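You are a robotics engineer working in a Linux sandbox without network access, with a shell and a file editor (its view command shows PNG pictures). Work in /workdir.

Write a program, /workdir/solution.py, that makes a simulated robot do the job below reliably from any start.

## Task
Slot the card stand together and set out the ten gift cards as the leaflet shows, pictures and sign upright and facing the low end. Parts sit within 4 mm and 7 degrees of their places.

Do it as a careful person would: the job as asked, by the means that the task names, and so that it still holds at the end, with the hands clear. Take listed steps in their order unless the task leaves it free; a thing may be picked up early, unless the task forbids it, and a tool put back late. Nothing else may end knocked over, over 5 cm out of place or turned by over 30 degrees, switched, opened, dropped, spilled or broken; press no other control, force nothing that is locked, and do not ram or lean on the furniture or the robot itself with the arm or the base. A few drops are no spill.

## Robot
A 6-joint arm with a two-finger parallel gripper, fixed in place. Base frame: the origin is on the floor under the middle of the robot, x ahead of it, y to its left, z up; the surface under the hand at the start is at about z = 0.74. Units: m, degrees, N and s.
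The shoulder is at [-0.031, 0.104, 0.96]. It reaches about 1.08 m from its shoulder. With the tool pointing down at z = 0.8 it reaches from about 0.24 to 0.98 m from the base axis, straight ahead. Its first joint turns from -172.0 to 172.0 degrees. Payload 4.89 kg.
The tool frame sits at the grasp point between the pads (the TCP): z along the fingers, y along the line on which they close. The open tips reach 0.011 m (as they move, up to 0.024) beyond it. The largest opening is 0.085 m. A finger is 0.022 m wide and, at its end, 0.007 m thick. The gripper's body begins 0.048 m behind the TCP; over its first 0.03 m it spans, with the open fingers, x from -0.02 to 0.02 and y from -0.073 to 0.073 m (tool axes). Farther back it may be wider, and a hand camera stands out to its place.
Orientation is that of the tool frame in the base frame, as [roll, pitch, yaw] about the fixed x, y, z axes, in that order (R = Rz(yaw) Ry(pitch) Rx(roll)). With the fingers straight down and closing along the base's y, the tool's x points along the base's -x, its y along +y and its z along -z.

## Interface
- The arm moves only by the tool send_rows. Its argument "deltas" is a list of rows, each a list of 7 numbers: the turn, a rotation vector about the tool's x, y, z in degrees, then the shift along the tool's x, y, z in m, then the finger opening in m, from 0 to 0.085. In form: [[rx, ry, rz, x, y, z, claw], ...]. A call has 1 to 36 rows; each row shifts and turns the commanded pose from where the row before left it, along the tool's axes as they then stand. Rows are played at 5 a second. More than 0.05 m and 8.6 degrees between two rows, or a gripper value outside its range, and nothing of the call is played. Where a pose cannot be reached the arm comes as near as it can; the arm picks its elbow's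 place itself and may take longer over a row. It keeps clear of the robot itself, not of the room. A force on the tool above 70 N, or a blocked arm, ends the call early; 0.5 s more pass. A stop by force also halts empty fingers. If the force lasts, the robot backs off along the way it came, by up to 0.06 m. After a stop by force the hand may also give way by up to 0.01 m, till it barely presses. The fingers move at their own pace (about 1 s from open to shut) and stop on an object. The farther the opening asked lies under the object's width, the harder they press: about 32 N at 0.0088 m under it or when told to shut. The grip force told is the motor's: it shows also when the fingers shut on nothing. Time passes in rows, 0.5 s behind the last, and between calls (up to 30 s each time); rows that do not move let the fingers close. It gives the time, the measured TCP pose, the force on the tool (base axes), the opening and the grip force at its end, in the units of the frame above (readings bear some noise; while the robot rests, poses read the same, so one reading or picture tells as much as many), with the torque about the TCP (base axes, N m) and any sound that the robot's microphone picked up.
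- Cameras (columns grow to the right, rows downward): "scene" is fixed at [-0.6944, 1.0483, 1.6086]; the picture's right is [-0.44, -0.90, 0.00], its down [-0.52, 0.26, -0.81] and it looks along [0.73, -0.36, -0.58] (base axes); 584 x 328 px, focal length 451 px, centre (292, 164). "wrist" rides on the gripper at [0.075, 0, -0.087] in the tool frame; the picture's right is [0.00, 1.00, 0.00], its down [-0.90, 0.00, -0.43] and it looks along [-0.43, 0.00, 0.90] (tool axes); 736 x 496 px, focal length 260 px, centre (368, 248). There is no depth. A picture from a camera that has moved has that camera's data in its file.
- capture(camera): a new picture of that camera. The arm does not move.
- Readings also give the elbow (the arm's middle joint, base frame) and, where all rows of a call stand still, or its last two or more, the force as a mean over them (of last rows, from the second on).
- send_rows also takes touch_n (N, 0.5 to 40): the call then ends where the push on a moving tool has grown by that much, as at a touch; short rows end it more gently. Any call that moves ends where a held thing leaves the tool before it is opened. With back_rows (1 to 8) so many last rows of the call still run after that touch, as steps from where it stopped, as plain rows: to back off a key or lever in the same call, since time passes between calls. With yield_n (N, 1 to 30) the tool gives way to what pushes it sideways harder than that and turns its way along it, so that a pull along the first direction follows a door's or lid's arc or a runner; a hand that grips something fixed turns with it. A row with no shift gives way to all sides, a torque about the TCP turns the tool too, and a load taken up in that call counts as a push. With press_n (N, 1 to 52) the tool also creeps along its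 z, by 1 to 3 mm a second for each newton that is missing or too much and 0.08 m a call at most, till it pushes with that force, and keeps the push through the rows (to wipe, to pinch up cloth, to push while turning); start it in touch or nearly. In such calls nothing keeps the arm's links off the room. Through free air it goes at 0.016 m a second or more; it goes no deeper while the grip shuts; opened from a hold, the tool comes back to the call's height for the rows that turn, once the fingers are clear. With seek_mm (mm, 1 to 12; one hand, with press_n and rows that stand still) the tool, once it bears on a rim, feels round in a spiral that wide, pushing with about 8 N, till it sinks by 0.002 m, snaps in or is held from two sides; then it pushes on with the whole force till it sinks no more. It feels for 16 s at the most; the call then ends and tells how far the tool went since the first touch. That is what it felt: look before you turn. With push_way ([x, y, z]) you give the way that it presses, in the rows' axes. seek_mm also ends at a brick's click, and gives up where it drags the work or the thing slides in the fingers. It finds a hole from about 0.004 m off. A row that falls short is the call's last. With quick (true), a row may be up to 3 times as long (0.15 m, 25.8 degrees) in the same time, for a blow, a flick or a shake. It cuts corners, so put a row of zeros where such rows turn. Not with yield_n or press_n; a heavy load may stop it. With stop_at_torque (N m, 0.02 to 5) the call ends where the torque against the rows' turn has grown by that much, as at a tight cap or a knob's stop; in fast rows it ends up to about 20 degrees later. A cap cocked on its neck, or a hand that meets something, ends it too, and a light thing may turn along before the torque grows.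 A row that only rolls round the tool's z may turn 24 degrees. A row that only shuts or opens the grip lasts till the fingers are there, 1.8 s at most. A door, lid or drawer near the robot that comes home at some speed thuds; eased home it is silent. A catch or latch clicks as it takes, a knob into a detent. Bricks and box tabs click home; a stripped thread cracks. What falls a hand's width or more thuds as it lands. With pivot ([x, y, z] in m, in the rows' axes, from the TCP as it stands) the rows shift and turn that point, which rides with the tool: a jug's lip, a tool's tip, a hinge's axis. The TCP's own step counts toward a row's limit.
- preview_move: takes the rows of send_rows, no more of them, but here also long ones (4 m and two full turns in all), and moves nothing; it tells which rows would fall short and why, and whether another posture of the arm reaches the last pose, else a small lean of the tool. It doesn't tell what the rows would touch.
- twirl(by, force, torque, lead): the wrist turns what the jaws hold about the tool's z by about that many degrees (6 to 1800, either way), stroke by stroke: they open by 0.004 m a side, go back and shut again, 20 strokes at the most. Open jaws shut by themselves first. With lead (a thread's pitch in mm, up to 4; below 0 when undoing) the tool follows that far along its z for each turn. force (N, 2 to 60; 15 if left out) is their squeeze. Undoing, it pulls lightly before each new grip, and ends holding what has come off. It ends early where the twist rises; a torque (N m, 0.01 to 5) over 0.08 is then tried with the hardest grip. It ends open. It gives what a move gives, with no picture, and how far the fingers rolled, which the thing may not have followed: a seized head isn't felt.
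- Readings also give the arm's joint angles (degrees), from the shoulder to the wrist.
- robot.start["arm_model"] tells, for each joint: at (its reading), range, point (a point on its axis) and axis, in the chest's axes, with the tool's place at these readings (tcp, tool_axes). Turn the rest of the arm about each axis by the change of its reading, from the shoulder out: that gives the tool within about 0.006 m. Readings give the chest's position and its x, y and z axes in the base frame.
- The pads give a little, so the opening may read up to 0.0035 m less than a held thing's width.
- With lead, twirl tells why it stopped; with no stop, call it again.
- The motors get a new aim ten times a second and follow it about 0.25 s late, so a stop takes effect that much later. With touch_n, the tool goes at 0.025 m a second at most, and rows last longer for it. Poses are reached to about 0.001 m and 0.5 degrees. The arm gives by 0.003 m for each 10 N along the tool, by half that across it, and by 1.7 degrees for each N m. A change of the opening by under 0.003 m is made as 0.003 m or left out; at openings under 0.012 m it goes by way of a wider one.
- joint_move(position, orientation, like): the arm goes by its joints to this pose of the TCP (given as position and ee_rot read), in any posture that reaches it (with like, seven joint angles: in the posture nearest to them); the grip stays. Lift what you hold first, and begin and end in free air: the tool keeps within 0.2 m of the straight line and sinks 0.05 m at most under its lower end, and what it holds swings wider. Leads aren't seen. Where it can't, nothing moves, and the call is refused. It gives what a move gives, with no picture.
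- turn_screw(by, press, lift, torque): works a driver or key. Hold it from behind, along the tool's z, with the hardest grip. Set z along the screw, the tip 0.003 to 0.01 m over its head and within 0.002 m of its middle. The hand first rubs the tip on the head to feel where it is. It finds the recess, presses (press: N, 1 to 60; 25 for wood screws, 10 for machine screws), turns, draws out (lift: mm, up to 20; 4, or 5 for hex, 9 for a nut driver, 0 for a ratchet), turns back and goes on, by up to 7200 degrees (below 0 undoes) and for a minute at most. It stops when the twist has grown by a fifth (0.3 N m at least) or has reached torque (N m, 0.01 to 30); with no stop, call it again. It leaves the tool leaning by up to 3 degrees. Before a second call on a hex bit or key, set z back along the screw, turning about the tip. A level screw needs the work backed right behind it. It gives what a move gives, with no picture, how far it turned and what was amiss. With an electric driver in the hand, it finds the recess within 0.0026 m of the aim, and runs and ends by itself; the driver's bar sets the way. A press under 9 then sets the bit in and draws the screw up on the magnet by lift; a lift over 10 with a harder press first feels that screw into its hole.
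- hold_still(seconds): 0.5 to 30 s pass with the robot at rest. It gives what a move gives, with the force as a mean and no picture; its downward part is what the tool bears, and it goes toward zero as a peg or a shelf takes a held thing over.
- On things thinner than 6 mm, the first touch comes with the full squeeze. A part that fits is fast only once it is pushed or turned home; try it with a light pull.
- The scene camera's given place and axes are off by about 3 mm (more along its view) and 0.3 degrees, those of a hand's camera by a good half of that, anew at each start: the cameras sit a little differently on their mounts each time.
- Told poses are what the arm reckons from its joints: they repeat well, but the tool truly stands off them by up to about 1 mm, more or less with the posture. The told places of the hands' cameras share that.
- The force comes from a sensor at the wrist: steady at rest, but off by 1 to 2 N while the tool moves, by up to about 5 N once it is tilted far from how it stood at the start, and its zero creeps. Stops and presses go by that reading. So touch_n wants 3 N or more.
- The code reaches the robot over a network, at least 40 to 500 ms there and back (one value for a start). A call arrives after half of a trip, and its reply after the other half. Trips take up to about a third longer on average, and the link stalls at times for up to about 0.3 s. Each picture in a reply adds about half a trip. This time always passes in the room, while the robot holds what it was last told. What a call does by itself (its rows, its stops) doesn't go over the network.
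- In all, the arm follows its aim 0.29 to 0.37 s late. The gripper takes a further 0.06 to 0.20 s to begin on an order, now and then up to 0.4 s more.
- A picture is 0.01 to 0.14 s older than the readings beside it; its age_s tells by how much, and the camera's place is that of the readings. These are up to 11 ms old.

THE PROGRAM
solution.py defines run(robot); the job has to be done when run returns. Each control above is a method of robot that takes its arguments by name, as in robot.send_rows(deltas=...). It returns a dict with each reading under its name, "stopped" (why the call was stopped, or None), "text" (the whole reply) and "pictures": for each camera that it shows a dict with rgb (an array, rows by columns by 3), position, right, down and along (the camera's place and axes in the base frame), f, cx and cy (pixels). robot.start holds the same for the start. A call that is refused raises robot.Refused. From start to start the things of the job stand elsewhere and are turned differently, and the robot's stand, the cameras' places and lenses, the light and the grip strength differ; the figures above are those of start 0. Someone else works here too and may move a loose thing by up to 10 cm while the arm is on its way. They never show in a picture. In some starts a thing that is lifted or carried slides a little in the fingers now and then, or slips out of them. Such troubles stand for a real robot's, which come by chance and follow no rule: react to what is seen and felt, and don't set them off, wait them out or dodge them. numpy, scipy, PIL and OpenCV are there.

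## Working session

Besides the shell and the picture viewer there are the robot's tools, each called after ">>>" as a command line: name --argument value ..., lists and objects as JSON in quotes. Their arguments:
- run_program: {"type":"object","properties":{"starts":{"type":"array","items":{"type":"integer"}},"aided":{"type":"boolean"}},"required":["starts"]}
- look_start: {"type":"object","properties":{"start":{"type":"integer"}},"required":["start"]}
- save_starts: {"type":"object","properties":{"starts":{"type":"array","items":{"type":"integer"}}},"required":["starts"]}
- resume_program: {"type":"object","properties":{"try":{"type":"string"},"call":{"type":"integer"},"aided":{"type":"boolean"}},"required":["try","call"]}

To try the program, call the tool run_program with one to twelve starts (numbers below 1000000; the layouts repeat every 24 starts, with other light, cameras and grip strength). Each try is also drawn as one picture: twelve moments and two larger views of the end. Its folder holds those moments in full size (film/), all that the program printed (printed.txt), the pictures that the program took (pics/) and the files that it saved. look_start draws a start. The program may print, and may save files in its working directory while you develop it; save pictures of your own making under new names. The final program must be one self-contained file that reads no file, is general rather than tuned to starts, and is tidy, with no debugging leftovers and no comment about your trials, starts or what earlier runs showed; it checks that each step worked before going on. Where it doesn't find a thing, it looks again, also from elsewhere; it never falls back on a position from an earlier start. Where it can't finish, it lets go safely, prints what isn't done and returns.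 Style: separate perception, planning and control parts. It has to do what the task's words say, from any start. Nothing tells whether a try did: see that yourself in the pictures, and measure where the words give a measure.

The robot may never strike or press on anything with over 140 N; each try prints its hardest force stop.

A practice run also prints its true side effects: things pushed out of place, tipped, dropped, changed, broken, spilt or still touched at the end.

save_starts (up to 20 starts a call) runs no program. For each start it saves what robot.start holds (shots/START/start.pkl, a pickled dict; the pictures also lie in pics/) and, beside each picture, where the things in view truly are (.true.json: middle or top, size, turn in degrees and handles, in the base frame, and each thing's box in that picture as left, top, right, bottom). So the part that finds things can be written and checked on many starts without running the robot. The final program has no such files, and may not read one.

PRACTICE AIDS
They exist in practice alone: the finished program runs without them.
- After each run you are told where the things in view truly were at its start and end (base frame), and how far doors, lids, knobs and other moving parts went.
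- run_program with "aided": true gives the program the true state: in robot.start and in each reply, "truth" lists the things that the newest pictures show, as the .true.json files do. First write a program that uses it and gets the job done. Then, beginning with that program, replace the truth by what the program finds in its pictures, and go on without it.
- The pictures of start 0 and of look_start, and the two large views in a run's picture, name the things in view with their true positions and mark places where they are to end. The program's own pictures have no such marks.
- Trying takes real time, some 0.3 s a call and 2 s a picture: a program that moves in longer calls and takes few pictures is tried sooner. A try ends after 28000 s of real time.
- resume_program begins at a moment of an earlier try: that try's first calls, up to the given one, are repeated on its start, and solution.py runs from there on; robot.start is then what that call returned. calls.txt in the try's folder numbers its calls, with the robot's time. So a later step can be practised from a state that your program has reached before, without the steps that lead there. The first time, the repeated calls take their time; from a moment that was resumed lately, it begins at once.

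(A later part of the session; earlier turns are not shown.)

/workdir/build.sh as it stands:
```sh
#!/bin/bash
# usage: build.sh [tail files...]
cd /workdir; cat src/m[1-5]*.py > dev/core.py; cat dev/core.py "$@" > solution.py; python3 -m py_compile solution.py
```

```bash
cd /workdir && cat src/m4_planning.py src/m5_control.py
```

```text
# ======================================================================================
# Planning: reach and paths
# ======================================================================================

class Setback(Exception):
    """A step did not go as planned."""


class Dropped(Setback):
    """The part in the hand has slipped out."""


class Kinematics:
    """The arm's joints, from the model that the robot tells at the start."""

    LINK_RADIUS = 58.0

    def __init__(self, start):
        model, chest = start["arm_model"], np.array(start["chest position"]) * 1000
        used = [i for i, axis in enumerate(model["axis"]) if np.any(axis)]
        self.at, self.range = np.array(model["at"])[used], np.array(model["range"])[used]
        self.axes = [np.array(model["axis"][i]) / np.linalg.norm(model["axis"][i]) for i in used]
        self.points = np.array(model["point"])[used] * 1000 + chest
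        axes = Rotation.from_euler("xyz", start["ee_rot"], degrees=True).as_matrix()
        self.tool = pose_of(axes, np.array(model["tcp"]) * 1000 + chest)

    def azimuth(self, tool):
        """About what the first joint reads at this pose of the tool."""
        x, y, _ = apply(tool, (0, 0, -240)) - self.points[0]
        return np.degrees(np.arctan2(y, x)) - 10

    def roll(self, tool):
        """About what the last joint reads at this pose of the tool."""
        return wrap(self.azimuth(tool) + 180 - heading(tool @ FINGERS_DOWN))

    def posture(self, target):
        """The joints' angles and places with the tool at the target and the elbow up, or None."""
        angles = np.array([self.azimuth(target), 30, 80, 110, 90, self.roll(target)])
        for _ in range(25):
            pose, axes, points = np.eye(4), [], []
            for axis, point, angle in zip(self.axes, self.points, angles - self.at):
                axes.append(pose[:3, :3] @ axis)
                points.append(apply(pose, point))
                pose = pose @ shift(*point) @ turn(axis, angle) @ shift(*-point)
            pose = pose @ self.tool
            lever = 300.0
            spin = Rotation.from_matrix(target[:3, :3] @ pose[:3, :3].T).as_rotvec()
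            error = np.r_[target[:3, 3] - pose[:3, 3], spin * lever]
            if np.linalg.norm(error) < 0.5:
                return angles, np.array(points)
            jacobian = np.hstack([np.cross(axes, pose[:3, 3] - np.array(points)), np.array(axes) * lever]).T
            step = np.degrees(np.linalg.solve(jacobian.T @ jacobian + 100 * np.eye(6), jacobian.T @ error))
            angles = angles + step * min(1.0, 20 / np.abs(step).max())
        return None

    def line(self, start, end, step, angle):
        """Poses along a straight line, turning the way round that the last joint allows."""
        swing = wrap(self.azimuth(end) - self.azimuth(start)) - (self.roll(end) - self.roll(start))
        if np.linalg.norm(difference(start, end)[3:]) < 20 and abs(swing) < 90:
            swing = 0.0
        rest = twist_of(inverse(start) @ turn(Z, -swing) @ end)[3:]
        travel = end[:3, 3] - start[:3, 3]
        count = max(np.linalg.norm(travel) / step, (abs(swing) + np.linalg.norm(rest)) / angle)
        count = max(1, int(np.ceil(count - 1e-6)))
        return [pose_of((turn(Z, swing * s) @ start @ twist(np.r_[0, 0, 0, rest * s]))[:3, :3],
                        start[:3, 3] + travel * s) for s in np.arange(1, count + 1) / count]


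class Room:
    """The known things around the robot, and what they leave free for the arm and the hand."""

    CELL, EXTENT, HEADROOM = 4.0, 900.0, 12.0

    def __init__(self, kinematics, kit, solids):
        self.kinematics, self.kit, self.into_kit, self.solids = kinematics, kit, inverse(kit), solids

    def fits(self, tool, opening, margin):
        """Whether the hand is clear of all else."""
        points = hand_points(opening)
        return all(clearance(apply(tool, some), self.solids, margin + 1) > margin for some in (points[::11], points))

    def reaches(self, tool, bend=22.0):
        """Whether the arm gets there with a bent elbow, no joint near its end and its links clear."""
        posture = self.kinematics.posture(tool)
        if posture is None:
            return False
        (angles, joints), limits, radius = posture, self.kinematics.range, self.kinematics.LINK_RADIUS
        links = np.concatenate([np.linspace(a, b, 4) for a, b in zip(joints[2:], joints[3:])])
        return (angles[2] > bend and 22 < angles[4] < 158
                and np.all(angles > limits[:, 0] + 8) and np.all(angles < limits[:, 1] - 8)
                and apply(self.into_kit, links)[:, 0].max() < WALL_X - radius
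                and clearance(links, self.solids, radius + 9) > radius + 8)

    def works_at(self, tool):
        """Whether the arm gets there, and from there well up."""
        return self.reaches(tool) and self.reaches(raised(tool, 100), bend=14)

    def cells(self, points):
        return np.clip((points[:, :2] + self.EXTENT) / self.CELL, 0, 2 * self.EXTENT / self.CELL - 1).astype(np.int32)

    def skyline(self):
        """The height of the tallest thing near each place."""
        heights = np.full((int(2 * self.EXTENT / self.CELL),) * 2, TABLE_Z, np.float32)
        blocks = [block for pose, boxes, _ in self.solids for block in apply(self.into_kit @ pose, corners_of(boxes))]
        for corners in sorted(blocks, key=lambda c: c[:, 2].max()):
            cv2.fillConvexPoly(heights, cv2.convexHull(self.cells(corners)), float(corners[:, 2].max()))
        return cv2.dilate(heights, np.ones((5, 5)))

    def lift(self, tool, points):
        """How far the tool must rise for the points that ride on it to be clear."""
        points = apply(self.into_kit @ tool, points)
        column, row = self.cells(points).T
        return max(0.0, (self.skyline[row, column] + self.HEADROOM - points[:, 2]).max())

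    def route(self, start, goal, points):
        """A way from over the start to over the goal that stays low, but clears everything."""
        line = [start, *self.kinematics.line(start, goal, 10.0, 2.5)]
        levels, index = np.array([pose[2, 3] for pose in line]), np.arange(len(line))
        lifts = np.array([self.lift(pose, points) for pose in line])
        apart = np.abs(index[:, None] - index)
        needed = np.where(lifts > 0, levels + lifts, -np.inf) - 8.0 * np.maximum(apart - 2, 0)
        return [raised(pose, max(0.0, lift)) for pose, lift in zip(line, needed.max(1) - levels)]

    def viewpoints(self, place, height=150.0):
        """Poses of the hand from which its camera sees a place in the kit's frame from all sides."""
        for facing in (-90, 180, 90, 0, -135, -45, 135, 45):
            for tilt in (-20, -8):
                tool = hand_pose(self.kit, *place, facing, tilt) @ shift(30, 0, -height)
                tool = raised(tool, self.lift(tool, hand_points(85.0)))
                if self.reaches(tool, bend=14):
                    yield tool
                    break


def grasp_pose(x, z, opening, facing=0.0, lean=0.0):
    """The tool's pose in a part's frame with the finger tips at (x, z), closing along its y.

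    facing 0 puts the camera toward the part's +x, 180 toward -x; lean tips the hand toward +x.
    """
    return shift(x, 0, z) @ turn(Y, lean) @ turn(Z, facing) @ FINGERS_DOWN @ shift(z=-tip_reach(opening))


def hand_pose(frame, x, y, z, facing=-90.0, tilt=0.0):
    """The hand over a place; a tilt above zero turns the fingers toward the camera's side."""
    return frame @ shift(x, y, z) @ turn(Z, facing) @ FINGERS_DOWN @ turn(Y, tilt)


# ======================================================================================
# Planning: how each kind of part is handled
# ======================================================================================

def spiral(pitch_x, pitch_y, count):
    """Offsets around a place, the nearest first."""
    cells = sorted(itertools.product(range(-4, 5), repeat=2), key=lambda c: np.hypot(*c))
    return [(i * pitch_x, j * pitch_y) for i, j in cells[:count]]


class Part:
    """A piece of the kit.  Its origin lies where it is set in; the fingers close along its y."""

    colours = WOOD              # by which it is known, the main one first
    width = PLATE               # between the pads
    gaps = (12.0, 9.0, 5.0, 3.0)    # room left beside it for each finger, the most first
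    release = 4.0               # how far each finger backs off to let go
    hover = 32.0                # height over the grasp from which the fingers come down
    aside = 80.0                # how far beside that it is looked at, so that its face shows
    rim = TAB_DEPTH             # height over its seat at which it begins to go in
    sag = 15.0                  # how much lower it may hang after a slide in the fingers
    tilt = 0.0                  # it goes in with its top leaning toward the low end by this much
    press, squaring = 4.0, 4.0  # newtons with which it is pushed home, and flat onto the rim
    home = 1.5                  # it can't be blocked at less than this over its seat
    turns = (0,)                # turns about z after which it looks the same
    play = (0.7, 0.5, 0.3, 3.0, 0.3, 0.4)       # how freely it stands in a slot
    wobbles, reaches = grid_of_moves(rx=(7, 0.5)), (3, 2, 2)
    offsets = spiral(0.7, 0.7, 21)              # where to try when it does not go in
    holders = ()                # where on the tray it can be stood
    showing = 0.1               # the least evidence for it in a picture
    printed = False             # whether its front and its top are told by a print

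    def __init__(self, name, shape, pose, bearers=(), place=None):
        self.name, self.shape, self.pose, self.bearers, self.place = name, shape, pose, bearers, place
        self.outline, self.face = shape, None       # by which it is found, and its print as first seen
        self.done, self.oriented, self.last_seen = False, True, None

    def solid(self):
        return Solid(self.pose, self.shape.boxes, self.colours)

    def obstacle(self):
        return self.solid()

    def seat(self):
        bearer = self.bearers[0].pose
        return shift(*apply(bearer, self.place[:3, 3])) @ turn(Z, heading(bearer @ self.place))

    def entering(self, seat, x=0.0, y=0.0, z=0.0):
        """Its pose on the way in, at an offset from the seat."""
        return seat @ shift(x, y, z) @ turn(X, self.tilt)

    def orient(self, views, pose, solids):
        """Its pose from that of its outline, and whether it is certain which way round it is."""
        return orient(views, self.shape, pose, self.face, solids) if self.face is not None else (pose, True)

    def misplacement(self, seat):
        return min((difference(seat, self.pose @ turn(Z, angle)) for angle in self.turns),
                   key=lambda error: np.linalg.norm(error[3:]))

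    def sits_in(self, seat):
        return self.pose is not None and np.all(np.abs(self.misplacement(seat)) < self.tolerance)


class Side(Part):
    colours, aside, sag, press, squaring = ("brown", "wood", "orange"), 60.0, 22.0, 8.0, 14.0
    tolerance = (2.0, 2.0, 1.5, 3.0, 1.2, 2.0)
    holders = SIDE_HOLDERS

    def grasps(self):
        return [grasp_pose(10, 36, self.width, facing) for facing in (180, 0)]


class Rail(Part):
    """It goes in tilted: its front edge finds the steps' notches, and the hand clears the rail above."""

    colours, width, gaps, release = ("wood", "brown"), RAIL_WIDTH, (7.0, 4.0, 2.0, 1.2), 2.5
    hover, aside, rim, sag, tilt, turns = 45.0, 0.0, NOTCH_DEPTH + RAIL_NOTCH, 20.0, 8.0, (0, 180)
    play = (2.0, 2.0, 1.5, 0.5, 0.6, 1.0)
    wobbles, reaches = [np.eye(4)], (5, 3, 2, 2)
    offsets = (0.0, 0.6, -0.6, 1.2, -1.2, 0.3, -0.3, 0.9, -0.9, 1.8, -1.8)
    tolerance, showing = (3.0, 2.5, 1.4, 3.0, 0.6, 1.0), -0.1

    def __init__(self, *details):
        super().__init__(*details)
        self.outline = BLANK_RAIL

    def orient(self, views, pose, solids):
        return orient_rail(views, self.shape, pose, solids), True

    def seat(self):
        board, *sides = self.bearers
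        notches = [apply(inverse(board.pose) @ side.pose, self.place) for side in sides]
        x, y, _ = np.mean(notches, axis=0)
        return board.pose @ shift(x, y, self.place[2] + RAIL_HEIGHT - self.rim)

    def entering(self, seat, x=0.0, y=0.0, z=0.0):
        ceiling = RAIL_NOTCH - RAIL_HEIGHT
        rise = RAIL_WIDTH / 2 * np.sin(np.radians(self.tilt))
        return seat @ shift(x, y, z + ceiling + rise) @ turn(X, self.tilt) @ shift(z=-ceiling)

    def grasps(self):
        return [grasp_pose(x, -depth, self.width, facing) for x in (0, 20, -20, 40, -40, 60, -60, 80, -80)
                for depth in (12, 9, 7, 5.5) for facing in (0, 180)]


class Card(Part):
    width, gaps, hover, rim, tilt, home = CARD_THICKNESS, (14.0, 9.0, 6.0, 4.0), 30.0, SLOT_DEPTH, -1.7, 7.0
    offsets = spiral(1.0, 1.3, 21)
    tolerance = (2.5, 2.5, 2.5, 6.9, 2.5, 3.0)
    holders, printed = CARD_HOLDERS, True

    def __init__(self, colour, *details):
        super().__init__(f"{colour} card", CARD, None, *details)
        self.colours = {"black": ("black", "white"), "white": ("white", "pink")}.get(colour, (colour,))

    def solid(self):
        return Solid(self.pose, self.shape.boxes, self.colours + PRINT)

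    def obstacle(self):
        """A touch merely tips a card upright in its seat."""
        return self.solid()._replace(pose=self.seat()) if self.done else self.solid()

    def grasps(self):
        return [grasp_pose(0, CARD_HEIGHT - depth, self.width, facing, lean) for lean in (0, 15, 25, 35, 45)
                for facing in (0, 180) for depth in (18, 15, 12)]


class Topper(Part):
    colours, rim, home, turns = ("pink", "wood", "white"), SOCKET_DEPTH, 8.0, (0, 180)
    play = (0.5, 0.5, 0.3, 3.0, 3.0, 3.0)
    wobbles = grid_of_moves(rx=(5, 1), ry=(5, 1))
    tolerance = (2.0, 2.0, 2.5, 6.0, 6.0, 6.9)
    holders = TOPPER_HOLDERS

    def grasps(self):
        return [grasp_pose(0, 65, self.width, facing, lean) for lean in (0, 15, 25) for facing in (0, 180)]


class Sign(Part):
    """It is held by one end with the hand leaning outward, clear of the cards behind its slot."""

    colours, release, rim, sag, tilt = ("brown", "white", "wood", "orange"), 3.0, SIGN_DEPTH, 30.0, 3.0
    press, squaring, home = 6.0, 8.0, 2.5
    tolerance = (2.0, 2.0, 2.0, 6.9, 1.2, 2.0)
    holders, printed = (SIGN_HOLDER,), True

    def grasps(self):
        return [grasp_pose(end * x, z, self.width, facing if end > 0 else 180 - facing, end * lean)
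                for x, z, lean in ((66, 20, 55), (70, 24, 50), (74, 24, 55)) for end in (1, -1) for facing in (180, 0)]


Move = collections.namedtuple("Move", "start grasp opening stopover")


def plan_grasp(room, part, start, seat, margin):
    """The first grasp that is in reach and clear of all else, both at the part's start and at the seat.

    Returns the part's pose as it is to be taken, the tool's pose in that frame and the opening; or None.
    """
    for grasp in part.grasps():
        seated = part.entering(seat) @ grasp
        openings = part.width, part.width + 2 * part.release
        if all(room.fits(seated, opening, margin) for opening in openings) and room.works_at(seated):
            for angle in part.turns:
                pose = start @ turn(Z, angle)
                opening = next((part.width + 2 * gap for gap in part.gaps
                                if room.fits(pose @ grasp, part.width + 2 * gap, margin)), None)
                if opening and slant(-(pose @ grasp)[:3, 2]) < 62 and room.works_at(pose @ grasp):
                    return pose, grasp, opening
    return None


def plan_move(room, part, start, stopovers):
    """How to take the part to its seat, or to a stopover where the grasp can be changed; or None."""
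    for margin in (1.5, 0.3):
        plan = plan_grasp(room, part, start, part.seat(), margin)
        if plan:
            return Move(*plan, None)
        for stopover in stopovers:
            plan = plan_grasp(room, part, start, stopover, margin)
            if plan and plan_grasp(room, part, stopover, part.seat(), margin + 1):
                return Move(*plan, stopover)
    return None


# ======================================================================================
# Control
# ======================================================================================

class Arm:
    """Absolute moves, the grip, forces and pictures, on top of the robot's relative rows."""

    def __init__(self, robot):
        self.robot, self.kinematics = robot, Kinematics(robot.start)
        self.take_readings(robot.start)
        self.aim, self.claw = self.pose.copy(), min(self.opening, 85.0)
        self.holding = None         # the width of what is in the fingers
        self.mount_error, self.mounts, self.white = np.eye(4), [], None

    def take_readings(self, reply):
        axes = Rotation.from_euler("xyz", reply["ee_rot"], degrees=True).as_matrix()
        self.pose = pose_of(axes, np.array(reply["position"]) * 1000)
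        self.force, self.opening = np.array(reply["wrist_force"], float), reply["grip_width"] * 1000

    def play(self, poses, rest=0, **options):
        """Sends poses as rows, then rests for so many rows; returns why the arm stopped, if it did."""
        poses, stopped = [*poses, *[None] * rest], None
        while poses and not stopped:
            rows, aims = [], [self.aim]
            for pose in poses[:36]:
                step = np.zeros(6) if pose is None else difference(aims[-1], pose)
                step = np.r_[step[:3].round(1), step[3:].round(2)]
                aims.append(aims[-1] @ twist(step))
                rows.append([*step[3:].tolist(), *(step[:3] / 1000).round(4).tolist(), round(self.claw / 1000, 4)])
            try:
                reply = self.robot.send_rows(deltas=rows, **options)
            except self.robot.Refused as refusal:
                raise Setback(f"a move was refused: {refusal}") from refusal
            self.take_readings(reply)
            poses, stopped = poses[36:], reply["stopped"]
            self.aim = self.aim_after(stopped, aims) if stopped else aims[-1]
            if self.holding and (self.opening < 0.4 * self.holding or "left the tool" in (stopped or "")):
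                self.holding = None
                raise Dropped("it slipped out of the fingers")
        return stopped

    def aim_after(self, stopped, aims):
        """The commanded pose after a stop: on the line of the last row that moved, or else the measured one."""
        row = re.search(r"row (\d+)", stopped)
        if row and "row's line" in stopped:
            for start, end in reversed(list(zip(aims, aims[1:int(row[1]) + 1]))):
                run = difference(start, end)
                if run[:3] @ run[:3] > 0.005:
                    share = difference(start, self.pose)[:3] @ run[:3] / (run[:3] @ run[:3])
                    return start @ twist(np.r_[run[:3] * share, run[3:] * np.clip(share, 0, 1)])
        return self.pose.copy()

    def path(self, *targets, step=40.0, angle=8.0):
        """Straight lines through the targets, with a pause at each corner."""
        poses, start = [], self.aim
        for target in targets:
            poses += [start] * bool(poses) + self.kinematics.line(start, target, step, angle)
            start = target
        return poses

    def follow(self, poses, rest=2):
        """A move through free air; the aim is kept in step with where the tool really went."""
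        stopped = self.play(poses, rest)
        if stopped:
            raise Setback(f"the arm was stopped: {stopped}")
        error = difference(self.aim, self.pose)
        astray = np.linalg.norm(error[:3]) > 1.5 or np.linalg.norm(error[3:]) > 0.8
        note('      ASTRAY', error) if astray else None
        self.aim = self.aim @ twist(error * (1.0 if astray else 0.15))

    def move(self, *targets, step=40.0, angle=8.0, rest=2):
        self.follow(self.path(*targets, step=step, angle=angle), rest)

    def sweep(self, route, goal):
        """Rises to the route, follows it, and comes down to the goal."""
        fine = [pose for a, b in zip(route, route[1:]) for pose in self.kinematics.line(a, b, 14.0, 2.6)]
        rise = self.kinematics.line(self.aim, route[0], 30.0, 8.0)
        descent = self.kinematics.line(route[-1], goal, 25.0, 8.0)
        self.follow([*rise, None, *fine[2::3], route[-1], None, *descent])

    def feel(self, *targets, limit, step=2.0):
        """A slow move that ends where it meets limit newtons; returns whether it did."""
        return self.play(self.path(*targets, step=step, angle=step), rest=2, touch_n=limit) is not None

    def grip(self, opening):
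        self.claw, self.holding = float(opening), None
        self.play([], rest=1)

    def view_of(self, picture):
        view = View(picture, opening=self.opening, white=self.white)
        self.mounts.append(twist_of(inverse(self.pose) @ view.camera))
        view.tool = view.camera @ inverse(twist(np.mean(self.mounts, axis=0)))
        view.camera = view.camera @ self.mount_error
        return view

    def look(self):
        return self.view_of(self.robot.capture(camera="wrist")["pictures"]["wrist"])

    def look_from_afar(self):
        return View(self.robot.capture(camera="scene")["pictures"]["scene"])
```

```bash
cd /workdir && cat src/m6_job.py dev/hooks.py dev/lg.py dev/resume.py
```

```text
# ======================================================================================
# The job
# ======================================================================================

class Builder:
    """Takes the parts one by one to their seats, looking before and after each step."""

    def __init__(self, robot):
        self.arm = Arm(robot)
        self.first_views = [View(robot.start["pictures"]["scene"]), self.arm.view_of(robot.start["pictures"]["wrist"])]
        self.kit, self.board, self.parts = None, None, []
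        self.held, self.grip = None, None       # the part in the hand, and its pose in the tool's frame

    def others(self, part):
        return [other for other in (self.board, *self.parts) if other.pose is not None and other is not part]

    def solids(self, without=None):
        return [*fixtures(self.kit), *(part.solid() for part in self.others(without))]

    def room(self, without=None):
        obstacles = [part.obstacle() for part in self.others(without)]
        return Room(self.arm.kinematics, self.kit, [*fixtures(self.kit), *obstacles])

    def place_of(self, pose, point=(0, 0, 0)):
        return apply(inverse(self.kit) @ pose, point)

    def travel(self, goal):
        points = hand_points(self.arm.claw)
        if self.held:
            sagging = inverse(goal) @ raised(goal, -0.5 * self.held.sag) @ self.grip
            points = np.concatenate([points, apply(sagging, self.held.shape.skin)])
        self.arm.sweep(self.room(self.held).route(self.arm.aim, goal, points), goal)

    def look_from(self, tool):
        self.travel(raised(tool, self.room().lift(tool, hand_points(self.arm.claw))))
        return self.arm.look()

    def look_at(self, part, pose, grasp):
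        """A picture from over the grasp, shifted toward the stand's front so that a plate shows its face."""
        toward = np.sign(apply(inverse(pose) @ self.kit, (0, -400, 0))[1])
        return self.look_from(pose @ shift(0, toward * part.aside, part.hover) @ grasp)

    def look_around(self, place):
        self.arm.claw = 85.0
        tools = list(itertools.islice(self.room().viewpoints(place), 4))
        return [self.look_from(tool) for tool in sorted(tools, key=self.arm.kinematics.roll)]

    # ---------------------------------------------------------------------------- taking stock

    def find_kit(self):
        arm, views = self.arm, self.first_views
        arm.claw = 85.0
        for _ in range(3):
            rough, score = find_tray(views)
            arm.move(raised(arm.aim, max(0.0, rough[2, 3] + 240 - arm.aim[2, 3])), hand_pose(rough, 0, -30, 260))
            views = [arm.look()]
            found = find_board(views[0], rough)
            note('tray', score, found.support)
            if found.support > 0.5:
                for place in ((-30, 0, 150, 0, 0), (0, -10, 130, -90, 15), (0, 20, 160, -90, -12), (30, 0, 150, 180, 0)):
                    arm.move(hand_pose(found.pose, *place))
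                    views.append(arm.look())
                sides = [Solid(found.pose @ holder, SIDE.boxes, ANY) for holder in SIDE_HOLDERS]
                fit, arm.mount_error = calibrate(views, found.pose, sides)
                note('calibrated', fit.support, twist_of(arm.mount_error))
                if fit.support > 0.7:
                    self.kit, self.board = fit.pose, Part("base", BOARD, fit.pose)
                    arm.white = board_white(views, self.kit, sides)
                    return
                arm.mount_error = np.eye(4)
            views = [views[0], arm.look_from_afar()]
        raise Setback("the tray with the base was not found")

    def list_parts(self):
        """The parts in the leaflet's order, each with its seat."""
        sides = [Side(f"{name} side", SIDE, self.kit @ holder, [self.board], shift(x, SIDE_Y) @ turn(Z, 90))
                 for name, holder, x in zip(("left", "right"), SIDE_HOLDERS, (-SIDE_X, SIDE_X))]
        rails, cards = [], []
        for (name, colours), (middle, height) in zip(LEAFLET, STEPS[::-1]):
            rails.append(Rail(name, RAILS[name], None, [self.board, *sides], (middle, 0, height)))
            cards += [Card(colour, [rails[-1]], shift(x, 0, -SLOT_DEPTH))
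                      for colour, x in zip(colours, slot_places(len(colours)))]
        toppers = [Topper(f"{name} butterfly", TOPPER, self.kit @ holder, [rails[0]], shift(x, 0, -SOCKET_DEPTH))
                   for name, holder, x in zip(("left", "right"), TOPPER_HOLDERS, (-SOCKET_X, SOCKET_X))]
        sign = Sign("sign", SIGN, self.kit @ SIGN_HOLDER, [self.board], shift(0, SIGN_Y, -SIGN_DEPTH))
        self.parts = [*sides, *rails, *cards, *toppers, sign]

    def survey_cards(self):
        """Notes which card stands in which holder."""
        holders, solids, best = [self.kit @ holder for holder in CARD_HOLDERS], self.solids(), (-1.0, [])
        for place in ((-285, -200, 200, -90, -15), (-285, -130, 220, -90, -15), (-240, -220, 230, -90, -20)):
            names, share = name_cards(self.look_from(hand_pose(self.kit, *place)), holders, solids)
            best = max(best, (share, names))
            note('cards', names, share)
            if share > 0.4:
                break
        for name, holder in zip(best[1], holders):
            next(part for part in self.parts if part.name == f"{name} card").pose = holder @ turn(X, -4)

    def survey_rails(self):
        """Finds the rails that lie on the mat."""
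        loose = [part for part in self.parts if isinstance(part, Rail) and not part.done]
        for part in loose:
            part.last_seen = (250, -60, 0) if part.last_seen is None else part.last_seen
            part.pose = None
        self.arm.claw = 85.0
        for place in ((250, -30, 190), (200, -60, 200, 0), (100, -120, 210)):
            missing = {part.name: part for part in loose if part.pose is None}
            if missing:
                view = self.look_from(hand_pose(self.kit, *place))
                for name, pose in find_rails(view, self.kit, missing, self.solids()).items():
                    missing[name].pose = pose

    def recognise(self, part, view, pose, spread=None):
        """Measures a part that should stand at about this pose; if it doesn't, its place is unknown."""
        solids = self.solids(part)
        evidence = Evidence([view], part.colours, solids)
        start = evidence.best(part.shape, [pose @ wobble for wobble in part.wobbles])
        fit = fit_shape([view], part.shape, pose, spread or part.play, solids, part.reaches, start)
        note('   recognise', part.name, 'edges %.2f %.2f' % (fit.share, fit.support), 'evidence %.2f' % evidence.share(part.shape, fit.pose))
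        if fit.share < 0.45 or evidence.share(part.shape, fit.pose) < part.showing:
            self.lose(part, pose)
            raise Setback(f"the {part.name} is not where it should be")
        part.pose = fit.pose
        if part.printed and part.face is None:
            part.face = face_of([view], part.shape, part.pose, solids)
        note_truth(self, part)

    def lose(self, part, pose):
        part.pose, part.done = None, False
        part.last_seen = np.minimum(self.place_of(pose, part.shape.middle), (np.inf, np.inf, 30.0))

    def search(self, part):
        """Looks for a part around the place where it was last seen, and then all over the tray."""
        if isinstance(part, Rail):
            self.survey_rails()
        places = [part.last_seen, *sorted(((x, -50, 0) for x in (-290, -100, 100, 290)), key=lambda p: abs(p[0] - part.last_seen[0]))]
        for place in places:
            if part.pose is not None:
                return
            for _ in range(2):
                views, solids = self.look_around(place), self.solids()
                fit, share = find_loose(views, part.outline, part.colours, solids, self.kit, place)
                note_found(self, part, views, solids, place, fit, share)
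                if share < part.showing:
                    break
                middle = self.place_of(fit.pose, part.shape.middle)
                if np.linalg.norm((middle - place)[:2]) < 70 and fit.share > 0.55:
                    part.pose, part.oriented = part.orient(views, fit.pose, solids)
                    note_truth(self, part)
                    return
                place = middle
        if part.pose is None:
            raise Setback(f"the {part.name} was not found")

    # ---------------------------------------------------------------------------- moving a part

    def free_holders(self, part):
        """The holders for this kind of part in which nothing stands or lies, the nearest to the stand first."""
        others = [other.solid() for other in self.others(part) if other is not self.board]
        holders = sorted(part.holders, key=lambda holder: np.linalg.norm(holder[:3, 3] - (0, -100, 0)))
        return [self.kit @ holder for holder in holders if clearance(apply(self.kit @ holder, part.shape.skin), others) > 4]

    def stance(self, part):
        """The part's pose once the fingers have closed on it: they tip it upright in a slot."""
        slots = [part.seat(), *(self.kit @ holder for holder in part.holders)]
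        if part.holders and any(np.linalg.norm(difference(slot, part.pose)[:3]) < 4 for slot in slots) and slant(part.pose[:3, 2]) < 9:
            return part.pose @ turn(X, -difference(upright(part.pose), part.pose)[3])
        return part.pose

    def plan(self, part):
        stopovers = [holder for holder in self.free_holders(part) if not part.sits_in(holder)]
        return plan_move(self.room(part), part, self.stance(part), stopovers) if part.oriented else None

    def pick(self, part, move):
        """Looks at the part once more, grips it and draws it out."""
        arm = self.arm
        arm.claw = move.opening
        self.recognise(part, self.look_at(part, move.start, move.grasp), move.start)
        start = self.stance(part)
        if np.linalg.norm(difference(move.start @ move.grasp, start @ move.grasp)[:3]) > 6:
            raise Setback(f"the {part.name} has moved")
        note('   grasp', twist_of(move.grasp), arm.claw)
        self.travel(start @ shift(z=part.hover) @ move.grasp)
        if arm.feel(start @ move.grasp, limit=6, step=4):
            self.lose(part, start)
            raise Setback(f"the fingers met something at the {part.name}")
        arm.grip(0)
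        note('   gripped', arm.opening, arm.force)
        if abs(arm.opening - part.width) > 0.4 + 0.15 * part.width:
            self.lose(part, start)
            raise Setback(f"the fingers did not close on the {part.name}")
        off = difference(inverse(move.grasp), inverse(arm.pose) @ start)
        self.held, self.grip, arm.holding = part, inverse(move.grasp) @ twist(off * (1, 0, 1, 0, 1, 0)), part.width
        arm.move(arm.aim @ self.grip @ shift(z=part.rim + 5) @ inverse(self.grip), step=6, rest=0)

    def tool_for(self, seat, x=0.0, y=0.0, z=0.0):
        """The tool's pose with the held part on its way into the seat."""
        return self.held.entering(seat, x, y, z) @ inverse(self.grip)

    def offset_from(self, seat):
        return apply(inverse(seat), (self.arm.pose @ self.grip)[:3, 3]) - apply(inverse(seat), self.held.entering(seat)[:3, 3])

    def check_seat(self, part):
        """Measures, from just over the seat, what bears the part; and how a rail sits in the fingers."""
        view, (bearer, *sides) = self.arm.look(), part.bearers
        if isinstance(part, Rail):
            pivot = apply(inverse(self.grip), (0, 0, tip_reach(part.width) - 4))
            fit = fit_shape([view], part.shape, view.tool @ self.grip, (1.5, 0.15, 4, 0.2, 2, 0.15),
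                            self.solids(part), (9, 7, 5, 3, 2, 2), pivot=pivot)
            if fit.share > 0.6:
                self.grip = inverse(view.tool) @ fit.pose
        part.pose, before = view.tool @ self.grip, bearer.pose
        note_truth(self, part)
        fit = fit_shape([view], bearer.shape, before, (0.7, 0.7, 0.4, 0.1, 0.1, 0.1), self.solids(bearer))
        if fit.share > 0.5:
            bearer.pose = fit.pose
        for side in sides:
            side.pose = fit_shape([view], SIDE, bearer.pose @ inverse(before) @ side.pose,
                                  (0.2, 0.15, 0.1, 0.2, 0.03, 0.05), self.solids(side)).pose

    def press_in(self, seat, *way, limit):
        """Follows offsets from the seat until the held part meets something; returns its offset then."""
        self.arm.feel(*(self.tool_for(seat, *offset) for offset in way), limit=limit)
        note(f'   feel {ncall()}', np.array(way[-1]), '->', self.offset_from(seat), 'F', seat[:3, :3].T @ self.arm.force)
        return self.offset_from(seat)

    def square_up(self, part, seat, level):
        """Presses the held plate onto the rim beside its slot, which levels it and tells how low it hangs."""
        height = max(level + part.rim + 2, part.rim + 0.6 * part.sag)
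        self.arm.move(self.tool_for(seat, z=height), self.tool_for(seat, y=-7.5, z=height), step=6, rest=0)
        slide = self.press_in(seat, (0, -7.5, part.rim - 12), limit=part.squaring)[2] - part.rim
        if slide < -4:
            raise Setback(f"the {part.name} found no rim")
        self.grip = self.grip @ shift(z=-slide)
        self.arm.move(self.tool_for(seat, y=-7.5, z=part.rim + 3), self.tool_for(seat, z=part.rim + 3), step=4, rest=0)

    def insert_plate(self, part, seat):
        """Lowers the held part into its slot; where it is blocked, lifts it and tries a little aside."""
        way = []
        for attempt, (x, y) in enumerate([(0.0, 0.0), *part.offsets]):
            level = self.press_in(seat, *way, (x, y, -8), limit=part.press)[2]
            if level < part.home:
                return
            way = [(x, y, max(level, part.rim) + 2.5)]
            if attempt % 8 == 0:
                self.square_up(part, seat, level)
                way = []
            way += [(*part.offsets[attempt % len(part.offsets)], part.rim + 3 if not way else way[0][2])]
        raise Setback(f"the {part.name} does not go in")

    def insert_rail(self, seat):
        """Hooks the rail's front edge into the steps' notches, then taps it along until it sinks onto both."""
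        level = self.press_in(seat, (0, 3, -3), limit=6)[2]
        y = self.press_in(seat, (0, 3, level + 0.8), (0, -5, level + 0.8), limit=4)[1] - 0.4
        way = []
        for x in self.held.offsets:
            way += [(x, y, way[0][2])] if way else []
            level = self.press_in(seat, *way, (x, y, -7), limit=8)[2]
            if level < 1.2:
                return
            way = [(x, y, level + 2)]

    def set_down(self, part, stopover):
        """Carries the held part to its seat or to a stopover, sets it in, lets go and looks how it sits."""
        arm, seat = self.arm, part.seat() if stopover is None else stopover
        self.travel(self.tool_for(seat, y=3.0 * isinstance(part, Rail), z=part.rim + part.sag))
        if stopover is None:
            self.check_seat(part)
            seat = part.seat()
            arm.move(self.tool_for(seat, y=3.0 * isinstance(part, Rail), z=part.rim + part.sag - 3), step=3, rest=0)
        if isinstance(part, Rail):
            self.insert_rail(seat)
        else:
            self.insert_plate(part, seat)
        arm.grip(part.width + 2 * part.release)
        self.held, part.pose = None, seat
        arm.move(raised(arm.aim, part.hover), step=8, rest=0)
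        spread = (1, 1, 3, 0.5, 2, 0.5) if isinstance(part, Rail) else (1, 0.7, 2, 3, 3, 1)
        self.recognise(part, self.look_at(part, seat, inverse(self.grip)), seat, spread)
        note('released', part.name, part.misplacement(seat), part.sits_in(seat))

    def retrieve(self, part):
        raise Setback(f"there is no way to grip the {part.name}")

    def back_off(self):
        """After a setback: sets down what is held on whatever is under it, and draws the hand back."""
        arm, part = self.arm, self.held
        if part:
            if arm.holding:
                arm.feel(raised(arm.aim, -150), limit=4, step=4)
            self.lose(part, arm.pose @ self.grip)
            self.held = None
        arm.grip(max(arm.claw, arm.opening + 8) if arm.claw < 20 else arm.claw)
        arm.feel(arm.aim @ shift(z=-25), limit=10, step=5)

    def set_in(self, part):
        """Brings a part to its seat from wherever it is; returns whether it sits there."""
        for _ in range(6):
            note(f'== {part.name} call {ncall()}')
            try:
                if part.pose is None:
                    self.search(part)
                if part.sits_in(part.seat()) and part.oriented:
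                    part.done = True
                    return True
                move = self.plan(part)
                if move is None:
                    note('NO PLAN', part.name, twist_of(inverse(self.kit) @ part.pose))
                    return False
                    self.retrieve(part)
                else:
                    self.pick(part, move)
                    self.set_down(part, move.stopover)
            except Setback as setback:
                print(f"{part.name}: {setback}")
                self.back_off()
                if "not found" in str(setback):
                    return False
        return False

    def build(self):
        if self.kit is None:
            self.find_kit()
            self.list_parts()
            self.survey_cards()
            self.survey_rails()
        for part in self.parts:
            if not part.done and all(bearer.done or bearer is self.board for bearer in part.bearers):
                checkpoint(self)
                self.set_in(part)
        self.arm.claw = 85.0
        views = [self.look_from(hand_pose(self.kit, *place)) for place in ((0, -90, 250, -90, -25), (0, -10, 230, 90, 0))]
        print("not done:", [part.name for part in self.parts if not part.done])


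def run(robot):
    builder = make_builder(robot)
    try:
        builder.build()
    except Setback as setback:
        print("STOP", setback)
        builder.arm.look(); builder.arm.look_from_afar()


# ---- development hooks (not part of the final program) ----
import pickle as _pk, time as _time, base64 as _b64
np.set_printoptions(precision=2, suppress=True, linewidth=200)
_LOG = {'views': [], 'fits': [], 'calls': [], 'checkpoints': {}, 'truths': []}
_BASE = [0]
_OUT = open('notes.txt', 'w')
def note(*a): print(*a, file=_OUT, flush=True)
_print = print
def print(*a, **k):
    _print(*a, **k)
    if not k: _print('PRINT', *a, file=_OUT, flush=True)
def _shape_name(shape):
    for k, v in list(globals().items()):
        if v is shape: return k
    for k, v in RAILS.items():
        if v is shape: return k
    return '?'
_view_init = View.__init__
def _vi(self, picture, *a, **k):
    _view_init(self, picture, *a, **k)
    self.index = len(_LOG['views']); self.call = ncall(); self.truth = _LOG.get('truth'); _LOG['views'].append(self)
    cv2.imwrite(f'v{self.index:03d}.png', self.rgb[..., ::-1])
View.__init__ = _vi
_fit_shape = fit_shape
def fit_shape(views, shape, guess, spread, solids=(), *a, **k):
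    f = _fit_shape(views, shape, guess, spread, solids, *a, **k)
    if len(views) > 2: return f
    _LOG['fits'].append(dict(views=[v.index for v in views], shape=_shape_name(shape), guess=guess, spread=spread, solids=[tuple(s) for s in solids], k=k, pose=f.pose, support=f.support))
    note(f"      fit#{len(_LOG['fits'])-1} {_shape_name(shape)} v{[v.index for v in views]} d={difference(guess, f.pose)} sup={f.support:.2f} share={f.share:.2f}")
    return f
class _Spy:
    def __init__(s, r): s.r = r; s.start = r.start; s.Refused = r.Refused
    def __getattr__(s, name):
        def call(**k):
            out = getattr(s.r, name)(**k)
            _LOG['calls'].append((name, k, {a: b for a, b in out.items() if a not in ('pictures', 'truth')}))
            heard = [l for l in out.get('text', '').split('\n') if 'sound' in l or 'heard' in l]
            if (out.get('stopped') and 'as was asked' not in out['stopped']) or heard: note('   CALL', ncall(), 'stopped:', out.get('stopped'), heard)
            if out.get('truth'): _LOG['truth'] = out['truth']
            return out
        return call
def ncall(): return _BASE[0] + len(_LOG['calls'])
def _truths(b, part):
    t = _LOG.get('truth') or []
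    key = {'side': 'side', 'card': part.name.split()[0], 'butterfly': 'butterfly'}.get(part.name.split()[-1], part.name)
    return [t for t in (t['things'] if isinstance(t, dict) else t) if key in t['name']]
def note_truth(b, part):
    bx = part.shape.boxes; mid = apply(part.pose, (bx[:, 0].min(0) + bx[:, 1].max(0)) / 2)
    for t in sorted(_truths(b, part), key=lambda t: np.linalg.norm(np.array(t['centre']) * 1000 - mid))[:1]:
        d = part.pose[:3, :3].T @ (np.array(t['centre']) * 1000 - mid)
        note('      truth-belief', d, 'yaw', round(float(wrap(t['yaw'] - heading(part.pose))), 1), 'tilt', t['tilt'], 'believed', round(float(slant(part.pose[:3, 2])), 1))
def note_found(b, part, views, solids, place, fit, share):
    _LOG.setdefault('found', []).append(dict(name=part.name, colours=part.colours, shape=_shape_name(part.outline), views=[v.index for v in views], solids=[tuple(s) for s in solids], kit=b.kit, place=place, pose=fit.pose, face=part.face, truth=_truths(b, part)))
    note(f"   FOUND#{len(_LOG['found'])-1}", part.name, 'v', views[0].index, 'call', ncall(), 'mid', b.place_of(fit.pose, part.shape.middle).round(), 'normal slant %.0f' % slant(fit.pose[:3, 1]), 'edges %.2f evidence %.2f' % (fit.share, share),
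         'TRUE', [(apply(inverse(b.kit), np.array(t['centre']) * 1000).round().tolist(), t['tilt']) for t in _truths(b, part)])
def checkpoint(b):
    plain = lambda o: {k: v for k, v in o.__dict__.items() if k not in ('robot', 'kinematics', 'shape', 'outline', 'bearers', 'place')}
    _LOG['checkpoints'][ncall()] = dict(kit=b.kit, arm=plain(b.arm), kin=b.arm.kinematics.__dict__, board=b.board.pose, parts=[plain(p) for p in b.parts], call=ncall())
    _LOG['checkpoints'][ncall()] = _pk.loads(_pk.dumps(_LOG['checkpoints'][ncall()]))
def make_builder(robot):
    if not globals().get('RESUME'): return Builder(robot)
    c = _pk.loads(_b64.b64decode(RESUME)); _BASE[0] = c['call']
    b = Builder.__new__(Builder); b.arm = Arm.__new__(Arm); b.arm.__dict__.update(c['arm']); b.arm.robot = robot
    b.arm.kinematics = Kinematics.__new__(Kinematics); b.arm.kinematics.__dict__.update(c['kin'])
    b.kit = c['kit']; b.board = Part('base', BOARD, c['board']); b.held = b.grip = None; b.list_parts()
    for p, d in zip(b.parts, c['parts']): p.__dict__.update(d)
    return b
_run = run
def run(robot):
    t0 = _time.time()
    try: _run(_Spy(robot))
    finally:
        _LOG['views'] = [{k: v for k, v in view.__dict__.items() if k in ('camera', 'focal', 'centre', 'tool', 'opening', 'index', 'call', 'truth', 'white')} for view in _LOG['views']]
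        _pk.dump(_LOG, open('log.pkl', 'wb'))
        print('calls', ncall(), 'views', len(_LOG['views']), 'real', round(_time.time() - t0))
"""helpers to load a run's log"""
import sys,glob,pickle; sys.path.insert(0,'/workdir/dev')
from core import *
import core; core.note=lambda *a:None
np.set_printoptions(precision=2,suppress=True,linewidth=200)
def loadrun(n):
    D=glob.glob('/workdir/runs/%03d_%s'%(int(str(n).split('.')[0]),'start'+str(n).split('.')[1] if '.' in str(n) else '*'))[0]; L=pickle.load(open(D+'/log.pkl','rb'))
    class VS:
        def __getitem__(s,i):
            v=View.__new__(View); v.__dict__.update(L['views'][i]); v.rgb=cv2.imread(f'{D}/v{i:03d}.png')[...,::-1].copy(); v.white=L['views'][i].get('white',white_of(v.rgb)); return v
        def __len__(s): return len(L['views'])
    return L,VS()
def rectify(v,frame,ur,vr,s=8,grid=10,gain=1.3):
    "frame's x-z plane"
    U,V=np.meshgrid(np.arange(ur[0],ur[1],1/s),np.arange(vr[1],vr[0],-1/s))
    q=v.project(apply(frame,np.stack([U,0*U,V],-1)))[0].astype(np.float32)
    im=cv2.convertScaleAbs(cv2.remap(v.rgb[...,::-1].copy(),q[...,0],q[...,1],cv2.INTER_CUBIC),alpha=gain); ov=im.copy()
    if grid:
        for a in range(int(np.ceil(ur[0]/grid))*grid,int(ur[1]),grid):
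            x=int((a-ur[0])*s); cv2.line(ov,(x,0),(x,im.shape[0]),(255,255,0),1)
            for i in (im,ov): cv2.putText(i,str(a),(x+2,12),0,0.4,(0,0,255),1)
        for a in range(int(np.ceil(vr[0]/grid))*grid,int(vr[1]),grid):
            y=int((vr[1]-a)*s); cv2.line(ov,(0,y),(im.shape[1],y),(255,255,0),1)
            for i in (im,ov): cv2.putText(i,str(a),(2,y-2),0,0.4,(0,0,255),1)
    return cv2.addWeighted(im,0.7,ov,0.3,0)
def overlay(v,shape,pose,solids=(),s=3,pad=25,gain=1.3,size=None):
    m=EdgeMarks(v,shape,pose,solids).match(2)
    allp=v.project(apply(pose,np.r_[shape.start,shape.end]))[0]
    P=m.pixels if len(m.pixels)>3 else allp
    lo=np.clip(P.min(0)-pad,0,None).astype(int); hi=np.minimum(P.max(0)+pad,v.rgb.shape[1::-1]).astype(int)
    if size: s=min(size[0]/(hi-lo)[0],size[1]/(hi-lo)[1])
    im=cv2.convertScaleAbs(cv2.resize(v.rgb[lo[1]:hi[1],lo[0]:hi[0],::-1],None,fx=s,fy=s,interpolation=cv2.INTER_CUBIC),alpha=gain)
    r=m.misfit(pose)
    for p,e in zip(m.pixels,r):
        cv2.circle(im,tuple(np.round(((p-lo+.5)*s-.5)*16).astype(int)),20,(0,255,0) if abs(e)<.9 else (0,0,255),-1,cv2.LINE_AA,4)
    if size:
        out=np.zeros((size[1],size[0],3),np.uint8); im=im[:size[1],:size[0]]; out[:im.shape[0],:im.shape[1]]=im; im=out
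    return im
def save(ims,cols=99,name='a'):
    h=max(i.shape[0] for i in ims); 
    rows=[np.hstack([np.pad(i,((0,h-i.shape[0]),(0,2),(0,0))) for i in ims[k:k+cols]]) for k in range(0,len(ims),cols)]
    w=max(r.shape[1] for r in rows)
    cv2.imwrite(f'/workdir/view/{name}.png',np.vstack([np.pad(r,((0,2),(0,w-r.shape[1]),(0,0))) for r in rows]))
"""resume.py RUN CALL: builds a solution that goes on from that checkpoint"""
import sys,glob,pickle,base64,subprocess
n=sys.argv[1]; D=glob.glob('/workdir/runs/%03d_%s'%(int(n.split('.')[0]),'start'+n.split('.')[1] if '.' in n else '*'))[0]; L=pickle.load(open(D+'/log.pkl','rb'))
print(D,list(L['checkpoints']))
open('/workdir/dev/resume_state.py','w').write('\nRESUME = %r\n'%base64.b64encode(pickle.dumps(L['checkpoints'][int(sys.argv[2])])))
subprocess.run('./build.sh src/m6_job.py dev/hooks.py dev/resume_state.py '+' '.join(sys.argv[3:]),shell=True,cwd='/workdir')
```

```bash
cd /workdir && ./build.sh src/m6_job.py dev/hooks.py
```

```text
(no output)
```

>>> run_program --starts '[6,3]' --aided true

```text
start 6: the program ran to its end; ended at 775 s after 332 calls; force stops 0; side effects: none; picture: runs/018_start6/film.png
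truly, at the start (base frame, m): stepped side middle [0.185, 0.564, 0.814], turned -135.0 degrees; stepped side middle [0.31, 0.44, 0.814], turned 45.0 degrees; three slot rail middle [0.503, 0.395, 0.765], turned 45.0 degrees; four slot rail middle [0.542, 0.356, 0.765], turned 45.0 degrees; socket rail middle [0.463, 0.435, 0.765], turned 45.0 degrees; pink gift card middle [0.131, 0.859, 0.802], turned -45.0 degrees; green gift card middle [0.114, 0.7, 0.802], turned -45.0 degrees; yellow gift card middle [0.174, 0.903, 0.802], turned -45.0 degrees; blue gift card middle [0.07, 0.656, 0.802], turned -45.0 degrees; purple gift card middle [0.087, 0.815, 0.802], turned -45.0 degrees; orange gift card middle [0.245, 0.832, 0.802], turned -45.0 degrees; teal gift card middle [-0.001, 0.727, 0.802], turned -45.0 degrees; red gift card middle [0.201, 0.788, 0.802], turned -45.0 degrees; black gift card middle [0.043, 0.771, 0.802], turned -45.0 degrees; white gift card middle [0.157, 0.744, 0.802], turned -45.0 degrees; stand sign middle [0.54, 0.271, 0.775], turned -135.0 degrees
truly, at the end (base frame, m): stepped side middle [0.305, 0.692, 0.814], turned -45.0 degrees; stepped side middle [0.446, 0.55, 0.814], turned -45.0 degrees; three slot rail middle [0.338, 0.59, 0.789], turned 136.0 degrees; four slot rail middle [0.377, 0.621, 0.832], turned -45.0 degrees; socket rail middle [0.413, 0.65, 0.869], turned 135.0 degrees; pink gift card middle [0.131, 0.859, 0.802], turned -45.0 degrees; green gift card middle [0.114, 0.701, 0.802], turned -45.0 degrees; yellow gift card middle [0.175, 0.903, 0.802], turned -45.0 degrees; blue gift card middle [0.07, 0.657, 0.802], turned -45.0 degrees; purple gift card middle [0.087, 0.816, 0.802], turned -45.0 degrees; orange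 gift card middle [0.246, 0.833, 0.802], turned -45.0 degrees; teal gift card middle [0.0, 0.728, 0.802], turned -45.0 degrees; red gift card middle [0.202, 0.789, 0.802], turned -45.0 degrees; black gift card middle [0.043, 0.772, 0.802], turned -45.0 degrees; white gift card middle [0.158, 0.745, 0.802], turned -45.0 degrees; stand sign middle [0.31, 0.566, 0.775], turned -45.0 degrees
three slot rail: the fingers did not close on the three slot rail
three slot rail: the fingers met something at the three slot rail
not done: ['socket rail', 'four slot rail', 'three slot rail', 'red card', 'black card', 'white card', 'blue card', 'purple card', 'orange card', 'teal card', 'pink card', 'green card', 'yellow card', 'left butterfly', 'right butterfly']
calls 332 views 62 real 1018

start 3: the program ran to its end; ended at 1716 s after 689 calls; force stops 0; side effects: none; picture: runs/018_start3/film.png
truly, at the start (base frame, m): stepped side middle [0.291, 0.6, 0.814], turned -135.0 degrees; stepped side middle [0.416, 0.475, 0.814], turned 45.0 degrees; three slot rail middle [0.609, 0.431, 0.765], turned 45.0 degrees; four slot rail middle [0.648, 0.391, 0.765], turned 45.0 degrees; socket rail middle [0.569, 0.47, 0.765], turned 45.0 degrees; pink gift card middle [0.237, 0.894, 0.802], turned -45.0 degrees; green gift card middle [0.22, 0.736, 0.802], turned -45.0 degrees; yellow gift card middle [0.28, 0.938, 0.802], turned -45.0 degrees; blue gift card middle [0.176, 0.692, 0.802], turned -45.0 degrees; purple gift card middle [0.193, 0.85, 0.802], turned -45.0 degrees; orange gift card middle [0.351, 0.867, 0.802], turned -45.0 degrees; teal gift card middle [0.105, 0.763, 0.802], turned -45.0 degrees; red gift card middle [0.307, 0.823, 0.802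], turned -45.0 degrees; black gift card middle [0.149, 0.806, 0.802], turned -45.0 degrees; white gift card middle [0.263, 0.78, 0.802], turned -45.0 degrees; stand sign middle [0.646, 0.306, 0.775], turned -135.0 degrees
truly, at the end (base frame, m): stepped side middle [0.41, 0.724, 0.815], turned -43.0 degrees; stepped side middle [0.555, 0.586, 0.822], turned -43.0 degrees; three slot rail middle [0.451, 0.621, 0.79], turned -43.0 degrees; four slot rail middle [0.482, 0.656, 0.832], turned -44.0 degrees; socket rail middle [0.526, 0.704, 0.884], turned -47.0 degrees; pink gift card middle [0.402, 0.671, 0.828], turned -43.0 degrees; green gift card middle [0.45, 0.623, 0.831], turned -43.0 degrees; yellow gift card middle [0.5, 0.576, 0.834], turned -43.0 degrees; blue gift card middle [0.407, 0.73, 0.869], turned -44.0 degrees; purple gift card middle [0.457, 0.682, 0.872], turned -44.0 degrees; orange gift card middle [0.507, 0.635, 0.874], turned -44.0 degrees; teal gift card middle [0.557, 0.588, 0.877], turned -44.0 degrees; red gift card middle [0.491, 0.78, 0.773], turned -65.0 degrees; white gift card middle [0.558, 0.739, 0.756], turned 50.0 degrees; stand sign middle [0.425, 0.607, 0.782], turned -43.0 degrees; butterfly pick middle [0.391, 0.812, 0.778], turned -45.0 degrees
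red card: the red card is not where it should be
red card: the red card was not found
black card: the black card is not where it should be
black card: the black card was not found
white card: the white card is not where it should be
white card: the white card was not found
left butterfly: the left butterfly is not where it should be
right butterfly: the right butterfly is not where it should be
right butterfly: the right butterfly was not found
sign: the sign does not go in
not done: ['red card', 'black card', 'white card', 'left butterfly', 'right butterfly', 'sign']
calls 689 views 220 real 1681
```

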